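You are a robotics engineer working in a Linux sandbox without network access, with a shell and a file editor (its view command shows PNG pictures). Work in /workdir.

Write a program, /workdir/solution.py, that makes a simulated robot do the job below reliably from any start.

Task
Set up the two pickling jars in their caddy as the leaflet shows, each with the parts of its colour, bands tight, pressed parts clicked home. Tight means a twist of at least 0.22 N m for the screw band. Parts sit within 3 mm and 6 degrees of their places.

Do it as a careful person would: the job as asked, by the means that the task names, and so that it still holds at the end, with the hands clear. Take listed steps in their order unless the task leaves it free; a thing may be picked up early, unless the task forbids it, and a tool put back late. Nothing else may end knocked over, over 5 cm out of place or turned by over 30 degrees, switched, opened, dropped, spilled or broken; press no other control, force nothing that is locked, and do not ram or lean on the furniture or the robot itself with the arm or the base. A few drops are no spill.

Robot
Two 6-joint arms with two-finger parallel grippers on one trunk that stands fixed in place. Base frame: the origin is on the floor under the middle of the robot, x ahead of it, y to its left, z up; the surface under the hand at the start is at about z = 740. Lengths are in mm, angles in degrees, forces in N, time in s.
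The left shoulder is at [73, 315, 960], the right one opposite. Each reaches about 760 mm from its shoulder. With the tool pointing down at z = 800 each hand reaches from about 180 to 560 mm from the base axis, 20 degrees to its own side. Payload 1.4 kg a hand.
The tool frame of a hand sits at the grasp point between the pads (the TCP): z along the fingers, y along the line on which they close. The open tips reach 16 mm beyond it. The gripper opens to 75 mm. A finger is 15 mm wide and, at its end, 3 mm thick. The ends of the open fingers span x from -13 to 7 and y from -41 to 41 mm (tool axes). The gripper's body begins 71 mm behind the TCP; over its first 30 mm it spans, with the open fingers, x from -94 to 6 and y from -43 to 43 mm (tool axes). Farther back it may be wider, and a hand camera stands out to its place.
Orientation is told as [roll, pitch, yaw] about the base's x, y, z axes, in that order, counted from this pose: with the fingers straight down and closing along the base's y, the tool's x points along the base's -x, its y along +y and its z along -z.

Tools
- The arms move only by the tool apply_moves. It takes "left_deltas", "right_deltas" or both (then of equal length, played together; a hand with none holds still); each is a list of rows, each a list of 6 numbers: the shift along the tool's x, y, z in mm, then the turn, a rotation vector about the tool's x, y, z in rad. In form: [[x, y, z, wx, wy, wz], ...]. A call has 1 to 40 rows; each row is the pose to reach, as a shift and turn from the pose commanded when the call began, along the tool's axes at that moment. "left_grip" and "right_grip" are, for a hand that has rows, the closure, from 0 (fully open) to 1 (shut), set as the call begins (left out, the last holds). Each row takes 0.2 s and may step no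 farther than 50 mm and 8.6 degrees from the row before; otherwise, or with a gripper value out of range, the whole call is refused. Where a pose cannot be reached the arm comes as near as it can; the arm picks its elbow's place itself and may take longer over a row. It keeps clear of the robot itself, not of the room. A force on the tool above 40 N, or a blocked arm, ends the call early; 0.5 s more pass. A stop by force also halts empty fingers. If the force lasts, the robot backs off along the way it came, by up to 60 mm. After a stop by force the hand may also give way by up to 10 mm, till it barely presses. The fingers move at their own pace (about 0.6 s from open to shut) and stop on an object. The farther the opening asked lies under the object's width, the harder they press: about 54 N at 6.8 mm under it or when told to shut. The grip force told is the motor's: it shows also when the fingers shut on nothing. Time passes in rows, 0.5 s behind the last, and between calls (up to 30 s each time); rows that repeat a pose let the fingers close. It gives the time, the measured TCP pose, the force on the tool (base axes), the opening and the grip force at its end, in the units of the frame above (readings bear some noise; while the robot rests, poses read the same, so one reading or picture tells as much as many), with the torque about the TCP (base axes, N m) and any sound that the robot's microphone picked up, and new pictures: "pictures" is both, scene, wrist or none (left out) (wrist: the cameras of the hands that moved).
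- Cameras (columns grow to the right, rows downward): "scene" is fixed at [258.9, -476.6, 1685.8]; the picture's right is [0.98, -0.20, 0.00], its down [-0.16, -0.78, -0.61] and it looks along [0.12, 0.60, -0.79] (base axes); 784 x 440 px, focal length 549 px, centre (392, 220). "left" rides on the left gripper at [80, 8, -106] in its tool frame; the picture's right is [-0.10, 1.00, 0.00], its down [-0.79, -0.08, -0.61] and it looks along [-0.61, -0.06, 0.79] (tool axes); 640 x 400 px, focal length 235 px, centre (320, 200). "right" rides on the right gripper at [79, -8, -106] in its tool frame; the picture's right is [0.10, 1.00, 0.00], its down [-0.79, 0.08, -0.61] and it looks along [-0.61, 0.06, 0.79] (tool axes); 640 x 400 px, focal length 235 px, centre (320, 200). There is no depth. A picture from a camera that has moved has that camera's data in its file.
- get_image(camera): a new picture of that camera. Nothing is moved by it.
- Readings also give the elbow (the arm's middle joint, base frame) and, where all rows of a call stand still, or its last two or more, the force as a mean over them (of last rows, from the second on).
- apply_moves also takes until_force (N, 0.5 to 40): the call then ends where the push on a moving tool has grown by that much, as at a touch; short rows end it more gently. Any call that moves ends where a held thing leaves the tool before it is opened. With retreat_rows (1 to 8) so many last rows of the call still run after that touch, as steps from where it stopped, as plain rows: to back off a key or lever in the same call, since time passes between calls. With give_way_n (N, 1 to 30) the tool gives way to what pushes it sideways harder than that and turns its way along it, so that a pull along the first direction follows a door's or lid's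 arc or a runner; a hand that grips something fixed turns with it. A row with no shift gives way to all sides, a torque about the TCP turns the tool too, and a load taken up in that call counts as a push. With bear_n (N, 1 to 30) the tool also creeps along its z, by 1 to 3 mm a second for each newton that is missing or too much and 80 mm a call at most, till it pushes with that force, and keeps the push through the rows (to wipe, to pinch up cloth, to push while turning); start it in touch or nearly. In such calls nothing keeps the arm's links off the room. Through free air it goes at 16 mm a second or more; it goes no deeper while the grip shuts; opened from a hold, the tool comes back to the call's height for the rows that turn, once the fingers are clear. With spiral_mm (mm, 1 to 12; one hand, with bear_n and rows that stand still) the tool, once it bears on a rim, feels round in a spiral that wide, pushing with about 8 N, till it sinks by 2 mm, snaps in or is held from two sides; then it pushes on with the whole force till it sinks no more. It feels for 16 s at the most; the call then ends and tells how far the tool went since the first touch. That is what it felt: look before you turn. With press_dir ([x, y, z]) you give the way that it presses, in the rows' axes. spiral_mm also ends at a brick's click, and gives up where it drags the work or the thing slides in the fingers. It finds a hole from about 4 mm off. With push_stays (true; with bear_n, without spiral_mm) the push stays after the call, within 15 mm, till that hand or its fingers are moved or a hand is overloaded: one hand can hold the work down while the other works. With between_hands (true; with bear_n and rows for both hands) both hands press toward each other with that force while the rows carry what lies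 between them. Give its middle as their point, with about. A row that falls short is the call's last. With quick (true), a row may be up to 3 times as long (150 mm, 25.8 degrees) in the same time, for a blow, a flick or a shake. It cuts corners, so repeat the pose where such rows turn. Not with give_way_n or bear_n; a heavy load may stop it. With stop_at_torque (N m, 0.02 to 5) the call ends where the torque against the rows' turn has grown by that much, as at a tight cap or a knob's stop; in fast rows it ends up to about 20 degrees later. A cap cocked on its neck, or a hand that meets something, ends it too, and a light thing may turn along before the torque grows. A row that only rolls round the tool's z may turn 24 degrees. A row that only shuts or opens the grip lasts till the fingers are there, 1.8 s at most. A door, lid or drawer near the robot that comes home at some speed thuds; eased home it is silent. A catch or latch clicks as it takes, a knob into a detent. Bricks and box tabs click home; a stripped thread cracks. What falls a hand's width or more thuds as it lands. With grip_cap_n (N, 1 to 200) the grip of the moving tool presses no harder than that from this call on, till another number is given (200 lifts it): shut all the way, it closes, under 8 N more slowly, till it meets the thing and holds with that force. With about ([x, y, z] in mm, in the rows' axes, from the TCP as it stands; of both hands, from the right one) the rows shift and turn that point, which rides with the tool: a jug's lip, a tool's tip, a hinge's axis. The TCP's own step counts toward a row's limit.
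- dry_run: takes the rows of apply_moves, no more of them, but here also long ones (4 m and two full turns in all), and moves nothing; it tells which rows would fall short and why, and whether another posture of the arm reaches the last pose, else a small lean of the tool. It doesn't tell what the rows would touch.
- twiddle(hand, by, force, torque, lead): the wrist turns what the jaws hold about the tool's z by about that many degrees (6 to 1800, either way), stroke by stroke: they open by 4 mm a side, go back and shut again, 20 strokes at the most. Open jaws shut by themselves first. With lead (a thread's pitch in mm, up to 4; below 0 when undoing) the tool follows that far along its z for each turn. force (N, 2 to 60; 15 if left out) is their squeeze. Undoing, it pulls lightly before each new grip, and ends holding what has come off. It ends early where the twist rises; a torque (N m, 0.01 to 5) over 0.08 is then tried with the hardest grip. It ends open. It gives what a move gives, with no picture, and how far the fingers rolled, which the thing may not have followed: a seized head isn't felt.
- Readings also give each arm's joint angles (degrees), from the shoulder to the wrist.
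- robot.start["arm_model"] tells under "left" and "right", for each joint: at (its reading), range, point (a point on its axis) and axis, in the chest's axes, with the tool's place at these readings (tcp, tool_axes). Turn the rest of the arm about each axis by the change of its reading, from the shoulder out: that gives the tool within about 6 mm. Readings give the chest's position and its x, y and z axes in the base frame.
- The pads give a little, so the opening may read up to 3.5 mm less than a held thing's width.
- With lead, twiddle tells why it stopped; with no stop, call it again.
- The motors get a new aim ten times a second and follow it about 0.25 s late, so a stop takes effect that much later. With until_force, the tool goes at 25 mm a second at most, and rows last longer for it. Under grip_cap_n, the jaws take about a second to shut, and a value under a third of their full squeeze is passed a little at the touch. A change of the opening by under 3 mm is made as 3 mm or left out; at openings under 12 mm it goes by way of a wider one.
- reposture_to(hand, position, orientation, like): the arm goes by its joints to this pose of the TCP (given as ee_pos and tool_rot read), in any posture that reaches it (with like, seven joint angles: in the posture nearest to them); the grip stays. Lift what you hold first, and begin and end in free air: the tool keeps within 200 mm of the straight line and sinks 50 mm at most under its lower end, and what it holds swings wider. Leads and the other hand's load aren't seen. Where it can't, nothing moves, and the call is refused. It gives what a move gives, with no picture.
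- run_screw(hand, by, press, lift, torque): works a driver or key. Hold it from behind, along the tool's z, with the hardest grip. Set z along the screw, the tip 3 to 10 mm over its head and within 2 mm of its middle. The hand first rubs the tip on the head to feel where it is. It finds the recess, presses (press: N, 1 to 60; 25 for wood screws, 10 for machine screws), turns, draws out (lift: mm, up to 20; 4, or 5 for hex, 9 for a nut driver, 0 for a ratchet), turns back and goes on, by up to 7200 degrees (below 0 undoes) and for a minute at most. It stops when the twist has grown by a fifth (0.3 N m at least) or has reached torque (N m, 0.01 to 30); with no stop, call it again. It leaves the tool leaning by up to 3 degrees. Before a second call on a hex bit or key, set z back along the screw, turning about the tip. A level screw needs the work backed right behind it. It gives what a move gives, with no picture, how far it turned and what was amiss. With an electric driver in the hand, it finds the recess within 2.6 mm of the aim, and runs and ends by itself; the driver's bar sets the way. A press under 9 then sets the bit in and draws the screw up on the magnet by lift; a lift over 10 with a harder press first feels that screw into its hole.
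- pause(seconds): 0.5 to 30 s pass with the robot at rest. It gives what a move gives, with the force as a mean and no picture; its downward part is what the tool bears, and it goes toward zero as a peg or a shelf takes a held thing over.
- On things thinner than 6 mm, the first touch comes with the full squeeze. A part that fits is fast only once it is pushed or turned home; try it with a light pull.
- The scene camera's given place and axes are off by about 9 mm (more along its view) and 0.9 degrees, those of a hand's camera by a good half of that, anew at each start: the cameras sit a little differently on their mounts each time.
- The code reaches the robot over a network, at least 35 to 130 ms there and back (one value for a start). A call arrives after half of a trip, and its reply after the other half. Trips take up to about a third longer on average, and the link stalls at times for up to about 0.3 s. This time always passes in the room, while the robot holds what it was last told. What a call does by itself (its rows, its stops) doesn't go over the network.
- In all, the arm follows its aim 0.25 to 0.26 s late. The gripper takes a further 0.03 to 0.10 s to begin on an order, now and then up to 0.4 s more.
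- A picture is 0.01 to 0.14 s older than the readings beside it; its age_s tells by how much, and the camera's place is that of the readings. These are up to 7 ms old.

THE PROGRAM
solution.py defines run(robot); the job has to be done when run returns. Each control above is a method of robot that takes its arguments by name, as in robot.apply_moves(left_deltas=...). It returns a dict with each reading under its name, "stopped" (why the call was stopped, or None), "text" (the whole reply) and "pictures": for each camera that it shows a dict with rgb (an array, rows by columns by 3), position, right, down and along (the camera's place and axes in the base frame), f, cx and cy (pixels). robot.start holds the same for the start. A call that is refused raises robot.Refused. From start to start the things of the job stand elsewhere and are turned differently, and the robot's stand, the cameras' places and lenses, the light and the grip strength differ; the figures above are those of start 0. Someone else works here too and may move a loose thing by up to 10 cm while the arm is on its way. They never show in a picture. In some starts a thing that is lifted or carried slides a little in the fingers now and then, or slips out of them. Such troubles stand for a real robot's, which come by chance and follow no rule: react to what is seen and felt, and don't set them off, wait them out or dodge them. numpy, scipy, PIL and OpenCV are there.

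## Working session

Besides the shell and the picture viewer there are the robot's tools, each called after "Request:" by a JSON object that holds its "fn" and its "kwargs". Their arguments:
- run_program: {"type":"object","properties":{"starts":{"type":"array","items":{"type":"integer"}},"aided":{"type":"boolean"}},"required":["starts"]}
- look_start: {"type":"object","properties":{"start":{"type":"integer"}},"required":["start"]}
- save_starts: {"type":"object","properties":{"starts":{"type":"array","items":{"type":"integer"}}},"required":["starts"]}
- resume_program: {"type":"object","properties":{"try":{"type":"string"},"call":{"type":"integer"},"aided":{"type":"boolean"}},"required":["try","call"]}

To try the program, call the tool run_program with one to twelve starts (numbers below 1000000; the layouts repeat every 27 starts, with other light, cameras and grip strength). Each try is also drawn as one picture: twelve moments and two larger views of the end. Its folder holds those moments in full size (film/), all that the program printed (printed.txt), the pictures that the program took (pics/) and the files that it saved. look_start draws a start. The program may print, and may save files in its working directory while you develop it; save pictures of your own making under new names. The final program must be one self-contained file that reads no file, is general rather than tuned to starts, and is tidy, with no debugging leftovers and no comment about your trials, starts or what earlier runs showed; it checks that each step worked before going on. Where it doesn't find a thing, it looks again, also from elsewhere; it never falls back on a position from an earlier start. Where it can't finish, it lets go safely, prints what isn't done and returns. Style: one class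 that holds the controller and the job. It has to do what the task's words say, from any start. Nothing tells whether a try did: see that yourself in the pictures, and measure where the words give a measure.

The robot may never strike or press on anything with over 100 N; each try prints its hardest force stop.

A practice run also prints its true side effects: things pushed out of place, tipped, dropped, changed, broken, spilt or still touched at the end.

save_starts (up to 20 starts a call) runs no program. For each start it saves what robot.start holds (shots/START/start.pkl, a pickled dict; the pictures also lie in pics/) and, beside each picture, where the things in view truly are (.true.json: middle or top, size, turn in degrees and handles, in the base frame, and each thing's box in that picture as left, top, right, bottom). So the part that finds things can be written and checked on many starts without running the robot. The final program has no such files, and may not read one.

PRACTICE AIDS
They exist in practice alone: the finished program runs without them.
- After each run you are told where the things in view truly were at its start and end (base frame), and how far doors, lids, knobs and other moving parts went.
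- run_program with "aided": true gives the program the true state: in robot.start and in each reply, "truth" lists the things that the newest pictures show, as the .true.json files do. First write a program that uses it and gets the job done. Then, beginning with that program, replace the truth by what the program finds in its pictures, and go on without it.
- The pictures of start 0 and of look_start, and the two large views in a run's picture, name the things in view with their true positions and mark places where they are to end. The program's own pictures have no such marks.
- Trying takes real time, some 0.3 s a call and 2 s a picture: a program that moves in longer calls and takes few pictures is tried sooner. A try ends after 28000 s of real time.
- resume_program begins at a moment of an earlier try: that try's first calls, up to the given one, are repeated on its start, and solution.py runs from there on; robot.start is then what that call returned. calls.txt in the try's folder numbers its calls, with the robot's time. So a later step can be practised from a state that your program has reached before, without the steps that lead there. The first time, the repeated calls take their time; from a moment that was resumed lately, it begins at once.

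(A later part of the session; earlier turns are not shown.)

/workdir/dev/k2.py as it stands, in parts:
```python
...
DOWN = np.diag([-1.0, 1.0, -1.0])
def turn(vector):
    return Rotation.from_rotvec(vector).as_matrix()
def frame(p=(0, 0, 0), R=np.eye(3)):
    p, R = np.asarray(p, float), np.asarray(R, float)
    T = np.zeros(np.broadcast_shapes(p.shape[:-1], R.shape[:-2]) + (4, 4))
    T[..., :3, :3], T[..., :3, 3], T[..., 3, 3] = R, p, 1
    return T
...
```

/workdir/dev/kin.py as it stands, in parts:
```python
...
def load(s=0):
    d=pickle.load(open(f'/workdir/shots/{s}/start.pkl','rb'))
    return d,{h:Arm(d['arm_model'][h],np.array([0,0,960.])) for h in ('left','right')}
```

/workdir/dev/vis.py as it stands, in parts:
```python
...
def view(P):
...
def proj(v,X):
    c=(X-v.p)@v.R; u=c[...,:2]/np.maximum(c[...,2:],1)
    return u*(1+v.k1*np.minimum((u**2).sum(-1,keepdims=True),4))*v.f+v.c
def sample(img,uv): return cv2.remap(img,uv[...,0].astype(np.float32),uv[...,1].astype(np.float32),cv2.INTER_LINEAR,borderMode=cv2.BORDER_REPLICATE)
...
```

View /workdir/v/a.png

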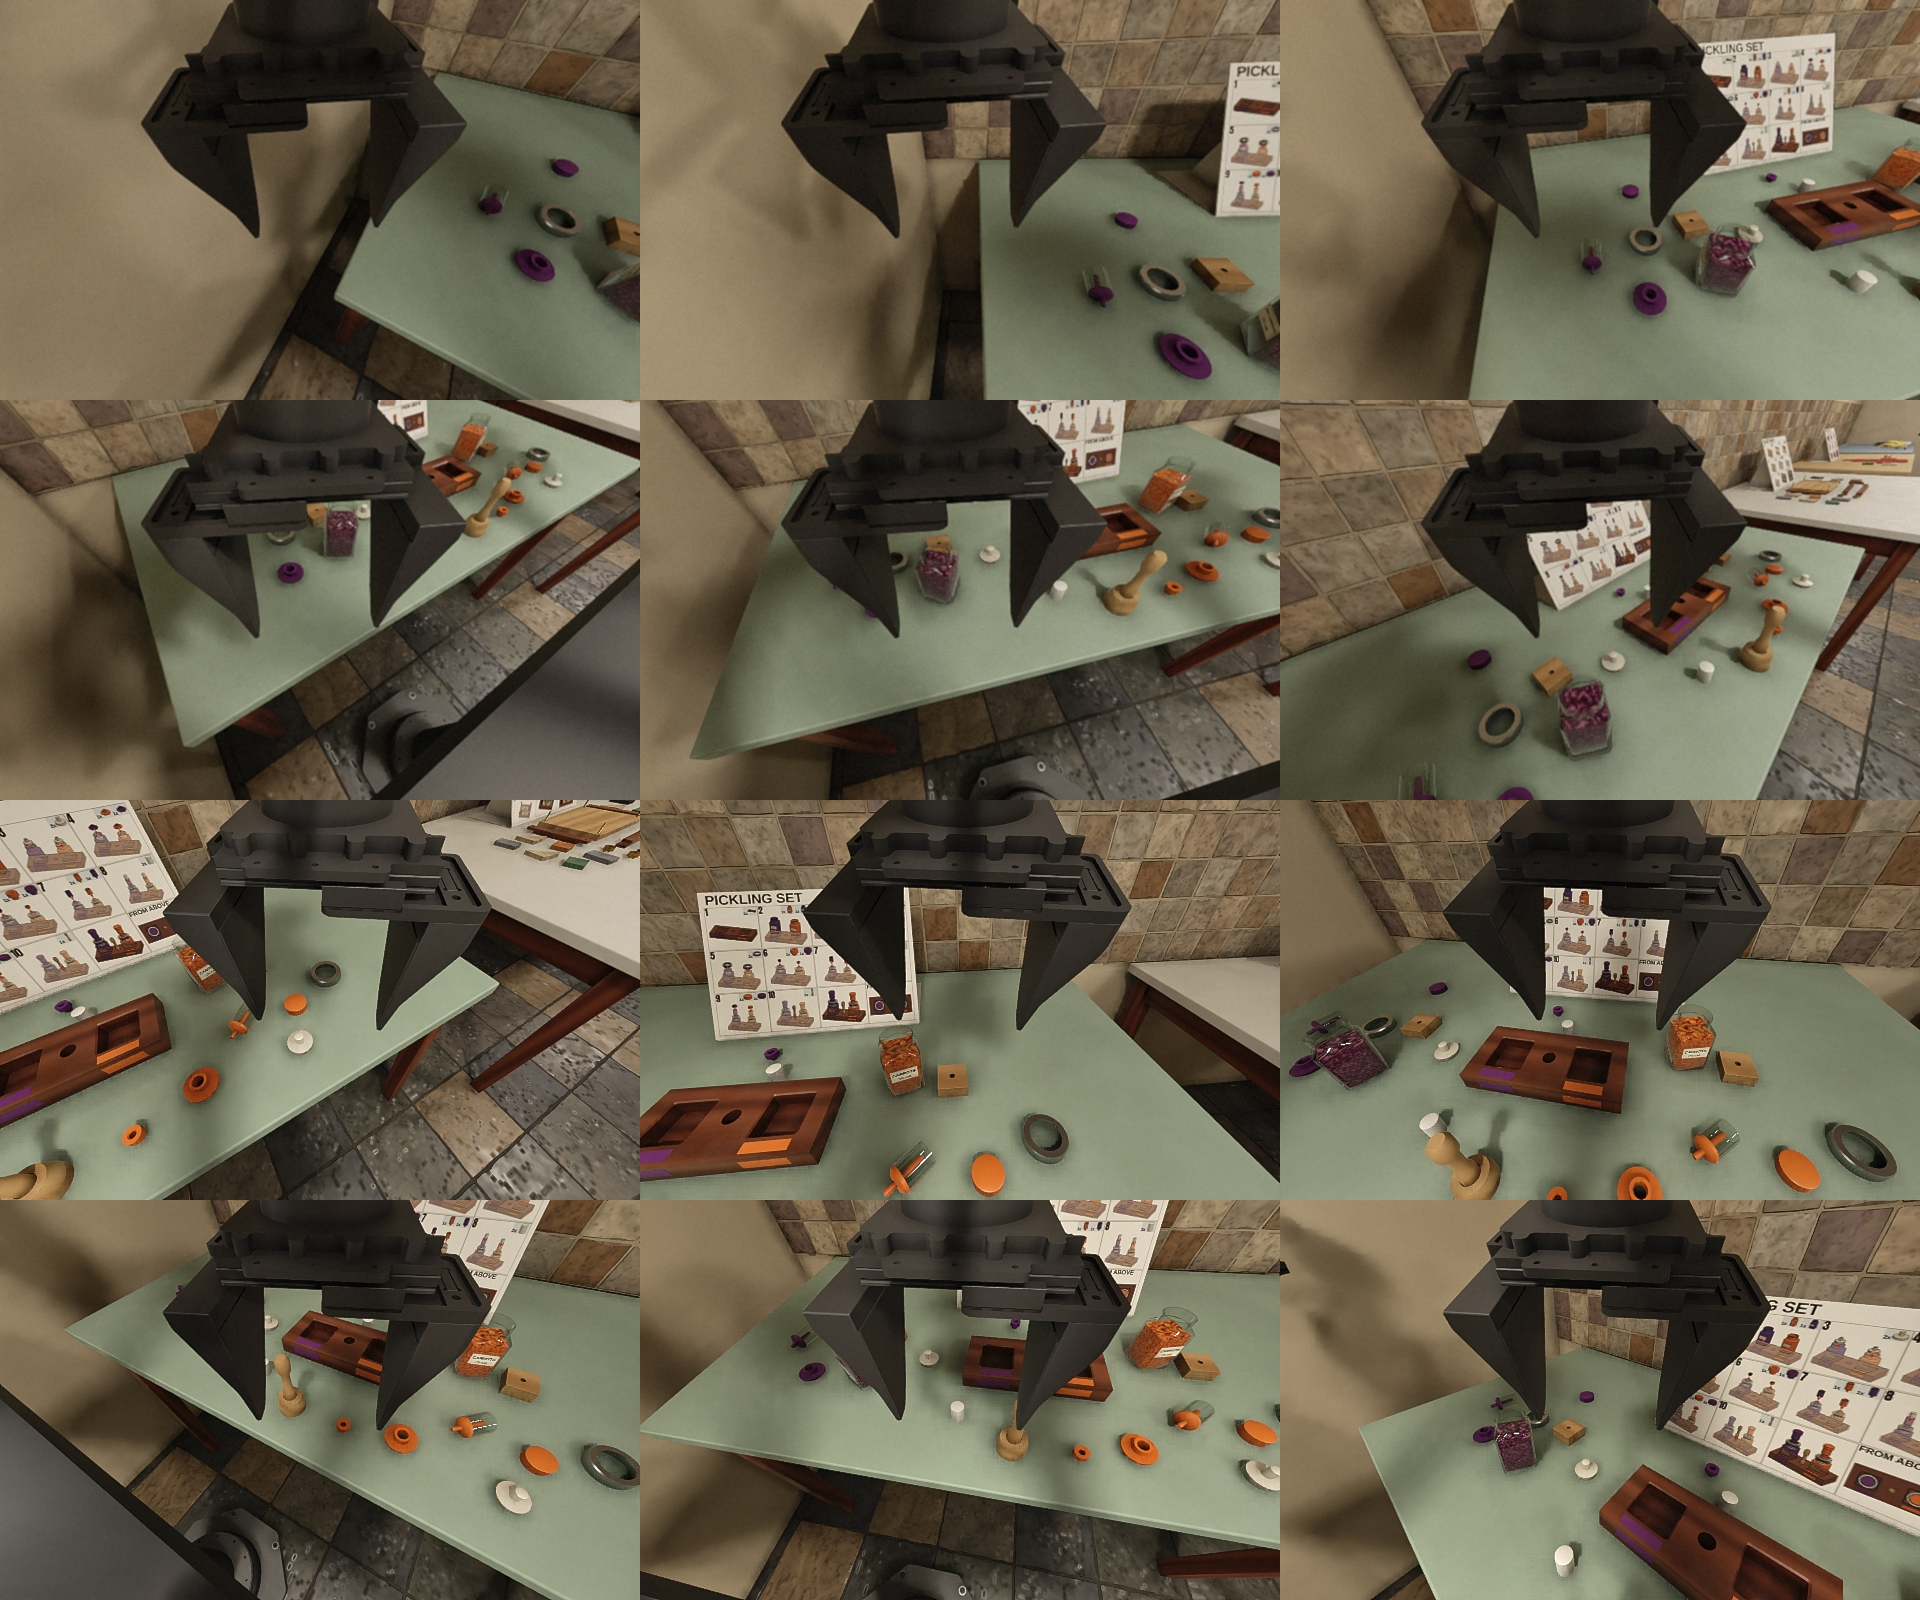

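```bash
cd /workdir/dev; python - <<'E'
import pickle,cv2,numpy as np
G,L=pickle.load(open('/workdir/runs/010_start0/log.pkl','rb'))
F=[(h,r) for t,h,r in L if t=='finger']
print([(h,r[h+'_gripper_width']) for h,r in F])
W=[]
for i in (0,2,4,6,8,10):
    h,r=F[i]; im=r['pictures'][h]['rgb'][::-1,::-1][50:250,130:500]
    im=(255*(im/255.)**.55).astype(np.uint8)
    im=cv2.resize(im,None,fx=2.5,fy=2.5,interpolation=cv2.INTER_CUBIC)
    for x in range(150,500,50): cv2.putText(im,str(x),(int((x-130)*2.5),12),0,.4,(255,255,0),1); cv2.line(im,(int((x-130)*2.5),0),(int((x-130)*2.5),20),(255,255,0))
    for y in range(100,250,50): cv2.putText(im,str(y),(0,int((y-50)*2.5)),0,.4,(255,255,0),1); cv2.line(im,(0,int((y-50)*2.5)),(20,int((y-50)*2.5)),(255,255,0))
    W.append(im)
cv2.imwrite('/workdir/v/a.png',np.hstack([np.vstack(W[:3]),np.vstack(W[3:])])[...,::-1])
E
```

```text
[('left', 75.0), ('left', 56.0), ('left', 38.0), ('left', 19.0), ('left', 0.0), ('left', 75.0), ('right', 75.0), ('right', 56.0), ('right', 38.0), ('right', 19.0), ('right', 0.0), ('right', 75.0)]
```

View /workdir/v/a.png

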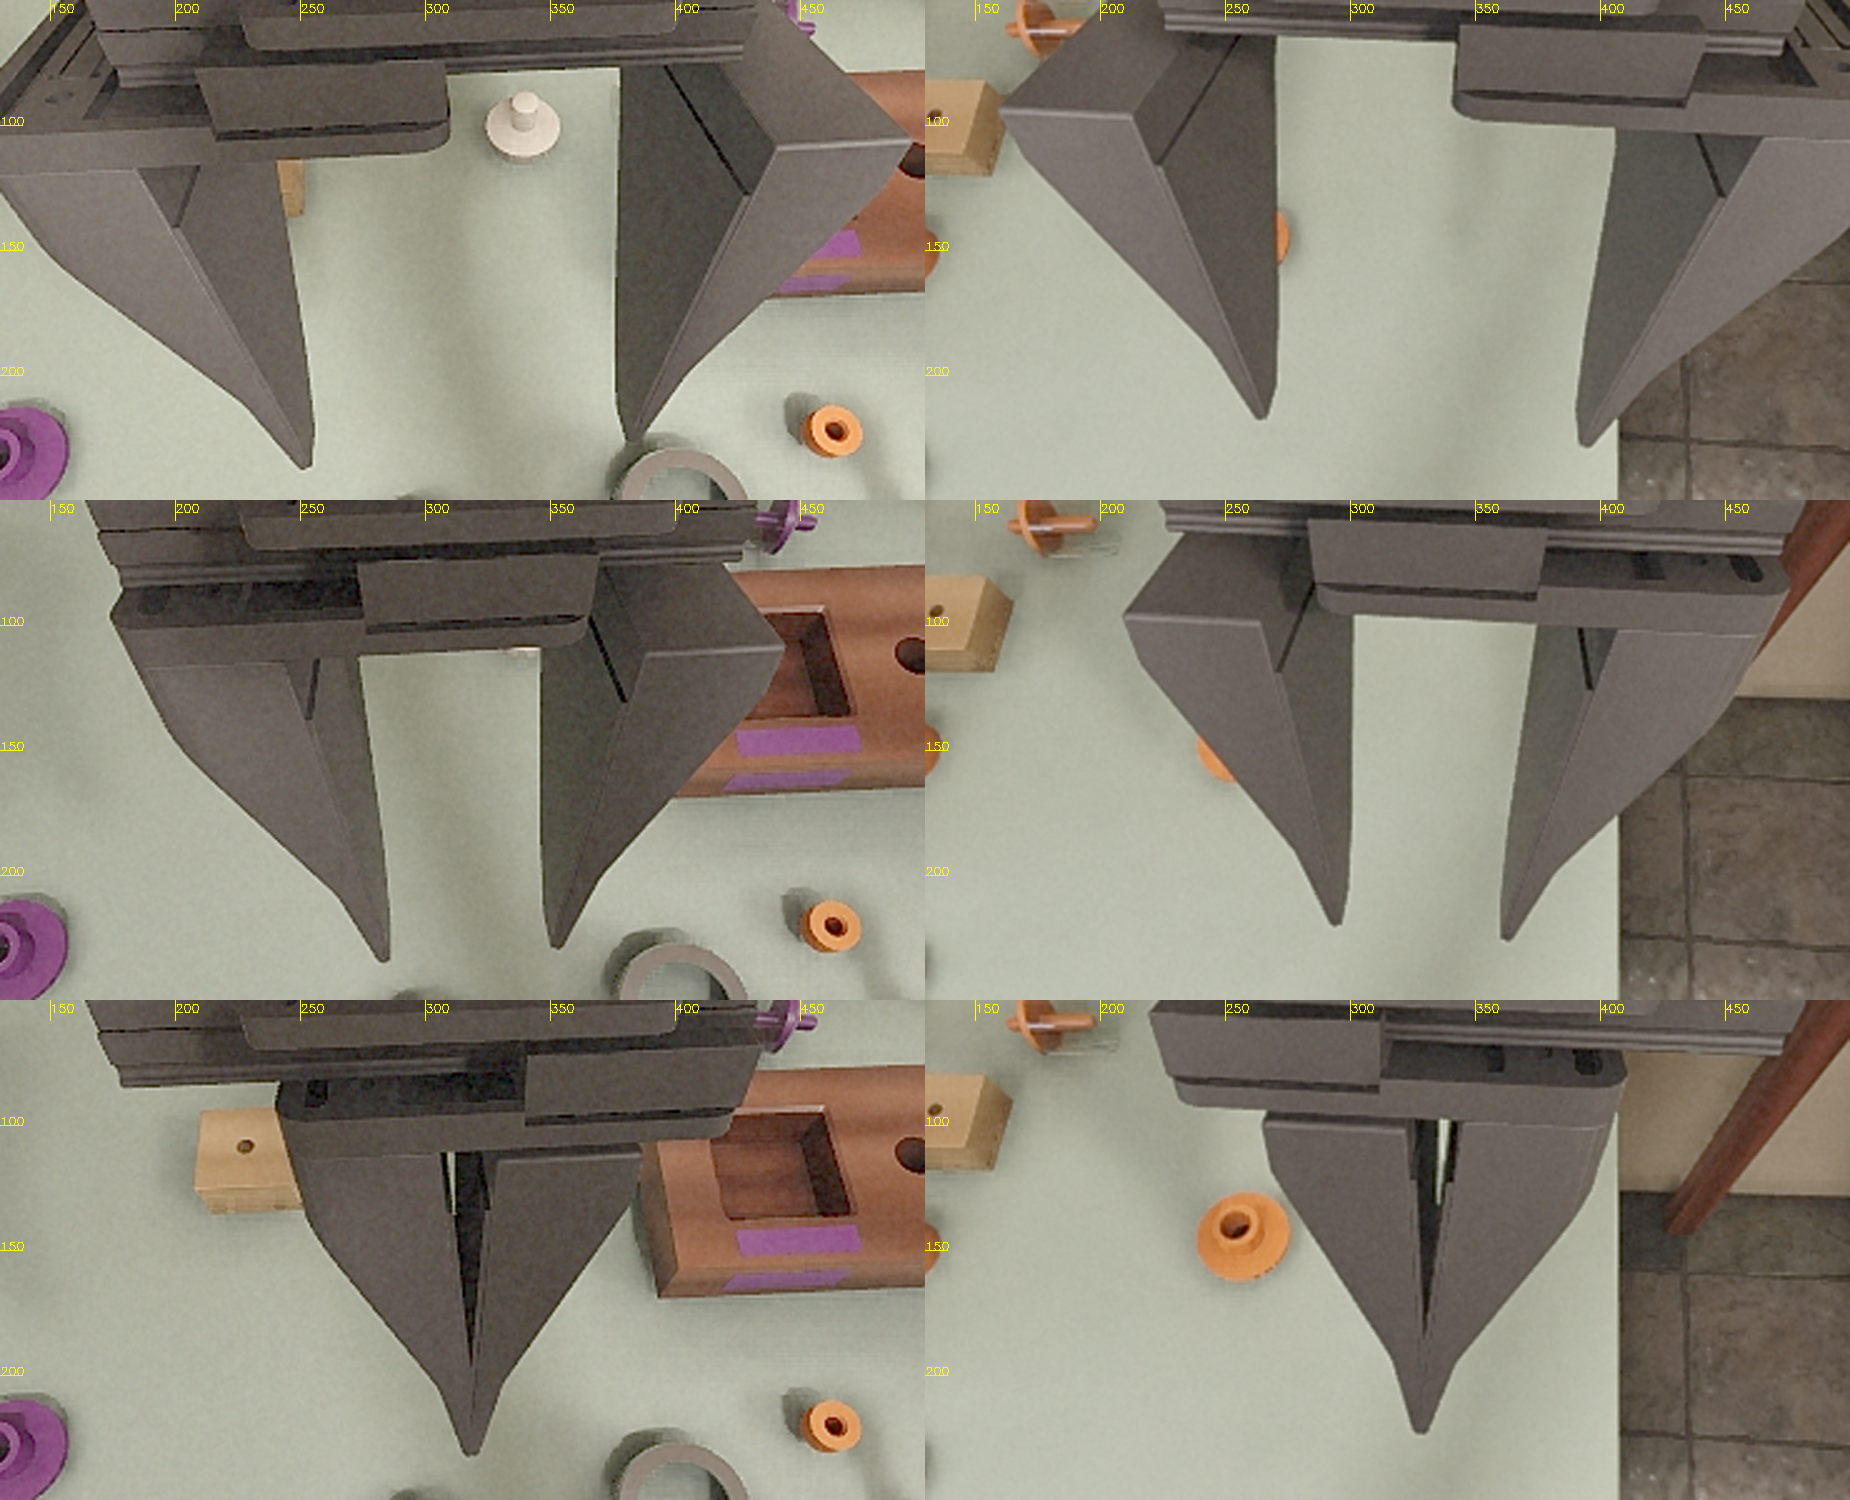

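```bash
cd /workdir/dev; cat > fing.py <<'E'
import pickle,cv2
from k2 import *
from vis import view,proj,strength
from scipy.optimize import least_squares
np.set_printoptions(precision=2,suppress=True,linewidth=200)
G,L=pickle.load(open('/workdir/runs/010_start0/log.pkl','rb'))
F=[(h,r) for t,h,r in L if t=='finger']
PAR={'left':dict(m=[-2.76,-1.39,0.31],r=[0.05,-0.54,0]),'right':dict(m=[2.52,4.26,2.71],r=[-0.24,-0.22,-0.21])}
def Tread(rep,h): return frame(rep[h+'_ee_pos'],Rotation.from_euler('xyz',rep[h+'_tool_rot'],degrees=True).as_matrix()@DOWN)
NOM={}
for h in G:
    M=[np.linalg.inv(Tread(r,h))@frame(r['pictures'][h]['position'],np.c_[r['pictures'][h]['right'],r['pictures'][h]['down'],r['pictures'][h]['along']]) for t,hh,r in L if t in('view','finger') and hh==h]
    M=np.array(M); NOM[h]=M.mean(0); print(h,NOM[h].round(4).tolist(),M.std(0)[:3,3],M.std(0)[:3,:3].max())
V=[]
for k,(h,r) in enumerate(F):
    v=view(r['pictures'][h]); v.h=h; v.w=[75,56.25,37.5,18.75,0,75][k%6]; V.append(v)
def mount(v,x=np.zeros(6)):
    v.p=NOM[v.h][:3,3]+PAR[v.h]['m']+x[:3]; v.R=turn(np.radians(PAR[v.h]['r']+x[3:]))@NOM[v.h][:3,:3]
for v in V: mount(v)
def px(X,Y): return np.array([639,399])-np.array([130+(X+.5)/2.5-.5,50+(Y+.5)/2.5-.5])
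obs={'tip':[(0,1,305,468),(0,-1,633,441),(2,1,384,462),(2,-1,557,448),(4,1,469,455),(6,1,1262-925,418),(6,-1,1587-925,446),(8,1,1338-925,425),(8,-1,1507-925,440)],
'k1':[(0,1,243,403),(0,-1,690,372),(2,1,341,397),(2,-1,598,378),(4,1,438,390),(4,-1,502,385),(10,1,1391-925,360),(10,-1,1456-925,363)],
'k2A':[(0,1,50,258),(2,1,183,252),(4,1,322,243)],'k2B':[(0,-1,880,195),(2,-1,770,197),(4,-1,637,203)],
'cornerB':[(0,-1,913,140),(2,-1,784,149),(4,-1,640,153),(6,1,1002-925,111),(8,1,1124-925,117)],
'frontB':[(0,-1,778,147),(2,-1,646,155),(4,-1,498,160)],
'ik':[(0,1,314,415),(0,-1,616,392),(2,-1,541,398),(6,1,1277-925,370),(6,-1,1577-925,398)],
'bar':[(0,1,448,140),(2,1,586,130),(4,1,732,125)]}
for k,o in obs.items():
    f=lambda X:np.concatenate([proj(V[i],X*[1,s,1]+[0,s*V[i].w/2,0])-px(a,b) for i,s,a,b in o])
    r=least_squares(f,[0,0,0.]); print(k,r.x,np.abs(r.fun).max())
E
python fing.py
```

```text
left [[-0.0976, -0.7872, -0.609, 79.1436], [0.9952, -0.0776, -0.0592, 6.9586], [-0.0007, -0.6118, 0.791, -106.7934], [0.0, 0.0, 0.0, 1.0]] [0.31 0.21 0.18] 0.000613521026013055
right [[0.0974, -0.7872, -0.609, 79.5579], [0.9953, 0.0766, 0.0602, -7.1161], [-0.0008, -0.612, 0.7909, -106.0828], [0.0, 0.0, 0.0, 1.0]] [0.17 0.2  0.2 ] 0.0006186710654480717
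tip [ 6.86  0.98 13.38] 1.933978622597948
k1 [  7.67   6.36 -14.33] 2.8894917610444395
k2A [  7.48  21.06 -52.03] 1.2886626284133058
k2B [  5.93  25.87 -53.82] 2.653395611643134
cornerB [  6.87  24.53 -61.84] 3.5528143493927473
frontB [  8.42   4.38 -63.84] 1.590030522991185
ik [-10.69   1.43  17.44] 2.5823527339011605
bar [  6.07 -35.14 -66.  ] 1.6223043811856428
```

```bash
cd /workdir/dev; cat >> fing.py <<'E'
# polyline: k2 - k1 - tipO - tipI - ik - back
P=np.array([[7.5,21,-52],[7.5,6.4,-14.3],[7,2.4,14],[7,0,14],[-8,0,14],[-30,0,-30]])
def pts(P,w):
    X=[];T=[]
    for i,(a,b,n) in enumerate([(.35,.95,14),(.06,.94,14),(.3,.7,3),(.25,.8,5),(.1,.9,16)]):
        t=np.linspace(a,b,n)[:,None]; X.append(P[i]+t*(P[i+1]-P[i])); T.append(np.tile(P[i+1]-P[i],(n,1)))
    X=np.vstack(X)+[0,w/2,0]; T=np.vstack(T); return np.vstack([X,X*[1,-1,1]]),np.vstack([T,T*[1,-1,1]])
U=[v for v in V if v.w>30]; x=np.r_[P.ravel(),np.zeros(12)]
for it,rng in enumerate((5,4,3,2,2,1.5)):
    P=x[:18].reshape(6,3)
    for v in U:
        mount(v,x[18:24] if v.h=='left' else x[24:]); X,T=pts(P,v.w); uv=proj(v,X); t=proj(v,X+.01*T)-uv; t/=np.linalg.norm(t,axis=1)[:,None]; v.n=np.c_[t[:,1],-t[:,0]]
        offs=np.arange(-rng,rng+.1,.25); o=np.r_[offs[0]-.25,offs,offs[-1]+.25]
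        from vis import sample
        pr=sample(np.ascontiguousarray(v.feat[...,1]),uv[:,None]+(o[:,None]+.5)*v.n[:,None])-sample(np.ascontiguousarray(v.feat[...,1]),uv[:,None]+(o[:,None]-.5)*v.n[:,None])
        s=cv2.GaussianBlur(abs(pr),(7,1),1.5)[:,1:-1]; k=s.argmax(1); v.hit=uv+offs[k][:,None]*v.n; v.wt=(s.max(1)>1.2)&(k>0)&(k<len(offs)-1)
    def res(x):
        P=x[:18].reshape(6,3); R=[]
        for v in U:
            mount(v,x[18:24] if v.h=='left' else x[24:]); R.append(v.wt*((proj(v,pts(P,v.w)[0])-v.hit)*v.n).sum(1))
        return np.concatenate(R+[(x[18:].reshape(2,6)/[1,1,1,.15,.15,.15]).ravel()*.5,[(P[0,2]+52)*5,(P[5,2]+30)*5,(P[2,2]-P[3,2])*5,(P[2,0]-P[3,0])*5,P[3,1]*2,P[4,1]*2,(P[4,2]-P[3,2])*.1]])
    r=least_squares(res,x,loss='soft_l1',f_scale=.4); x=r.x
    print(np.median(abs(r.fun[r.fun!=0])),x[18:]) 
print(x[:18].reshape(6,3)); res(x)
W=[]
for v in (V[0],V[6]):
    im=cv2.resize((255*(v.rgb/255.)**.55).astype(np.uint8),None,fx=4,fy=4,interpolation=cv2.INTER_CUBIC)
    for p in proj(v,pts(x[:18].reshape(6,3),75)[0]): cv2.circle(im,tuple(np.rint((p+.5)*4-.5).astype(int).tolist()),1,(0,255,255),-1)
    W.append(im[::-1,::-1][400:1000,700:1900])
cv2.imwrite('/workdir/v/a.png',np.vstack(W)[...,::-1])
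E
python fing.py | tail -12
```

```text
0.16576909377148286 [ 0.63  0.29  0.72  0.05 -0.04 -0.31 -0.63 -0.19 -0.75  0.15  0.03  0.01]
0.17644506939985516 [ 0.63  0.15  0.73  0.03 -0.05 -0.38 -0.63 -0.19 -0.73  0.16  0.05  0.01]
0.22562062460267895 [ 0.72  0.11  0.75  0.01 -0.09 -0.38 -0.72 -0.23 -0.73  0.15  0.09 -0.  ]
0.23157262115303914 [ 0.69  0.16  0.73  0.04 -0.07 -0.38 -0.69 -0.28 -0.74  0.14  0.07 -0.02]
0.23233879810691915 [ 0.71  0.11  0.75  0.01 -0.09 -0.38 -0.71 -0.26 -0.74  0.14  0.09 -0.  ]
0.2271174774409347 [ 0.69  0.03  0.74  0.   -0.08 -0.42 -0.69 -0.29 -0.75  0.13  0.08 -0.02]
[[  5.25  25.35 -52.  ]
 [  5.13   7.99 -10.68]
 [  4.71   3.25  17.36]
 [  4.6    0.51  17.32]
 [ -8.22   0.08  15.54]
 [-48.2    2.21 -30.  ]]
```

View /workdir/v/a.png

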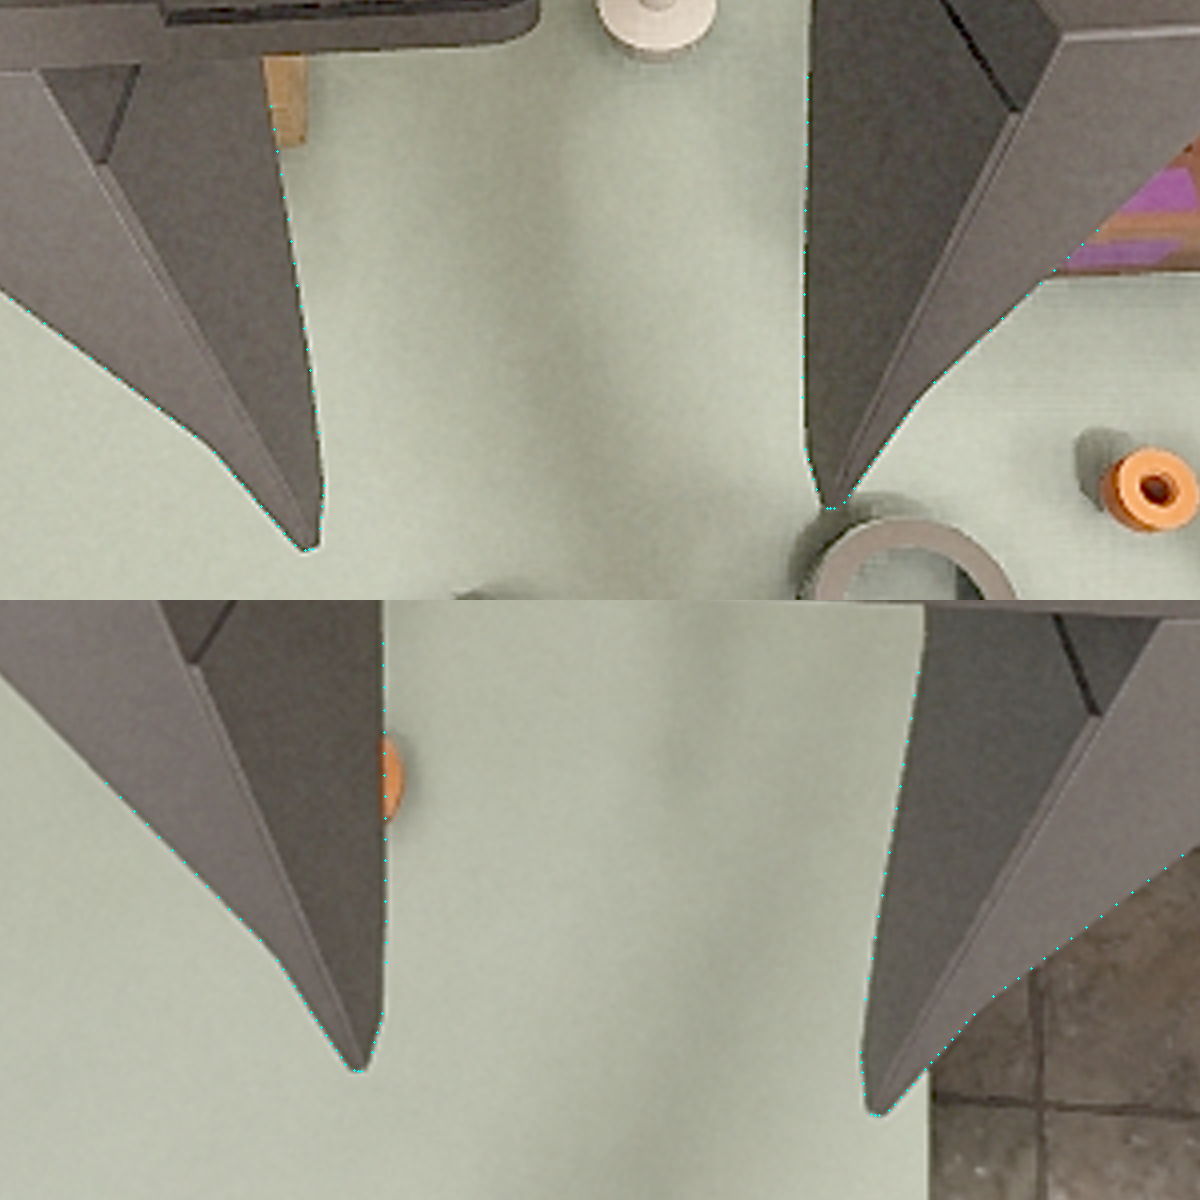

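```bash
cd /workdir/dev; python - <<'E'
import pickle,cv2,numpy as np
from vis import view
W=[]
for s,k in ((30,1),(31,2),(32,7),(29,3)):
    G,L=pickle.load(open(f'/workdir/runs/010_start{s}/log.pkl','rb'))
    t,h,r=[l for l in L if l[0]=='view'][k]; v=view(r['pictures'][h])
    g=lambda x:np.repeat(np.clip(x,0,255).astype(np.uint8)[...,None],3,2)
    W.append(np.hstack([x[::-1,::-1][130:] for x in (v.rgb,g(60+v.a*1000),g(128+v.b*600))]))
L=pickle.load(open('/workdir/runs/006_start0/log.pkl','rb'))
W.append(np.hstack([(255*(L[i][1]['pictures']['right']['rgb'][::-1,::-1]/255.)**.7).astype(np.uint8) for i in (2,4,6)]))
cv2.imwrite('/workdir/v/a.png',np.vstack(W)[...,::-1])
E
```

```text
(no output)
```

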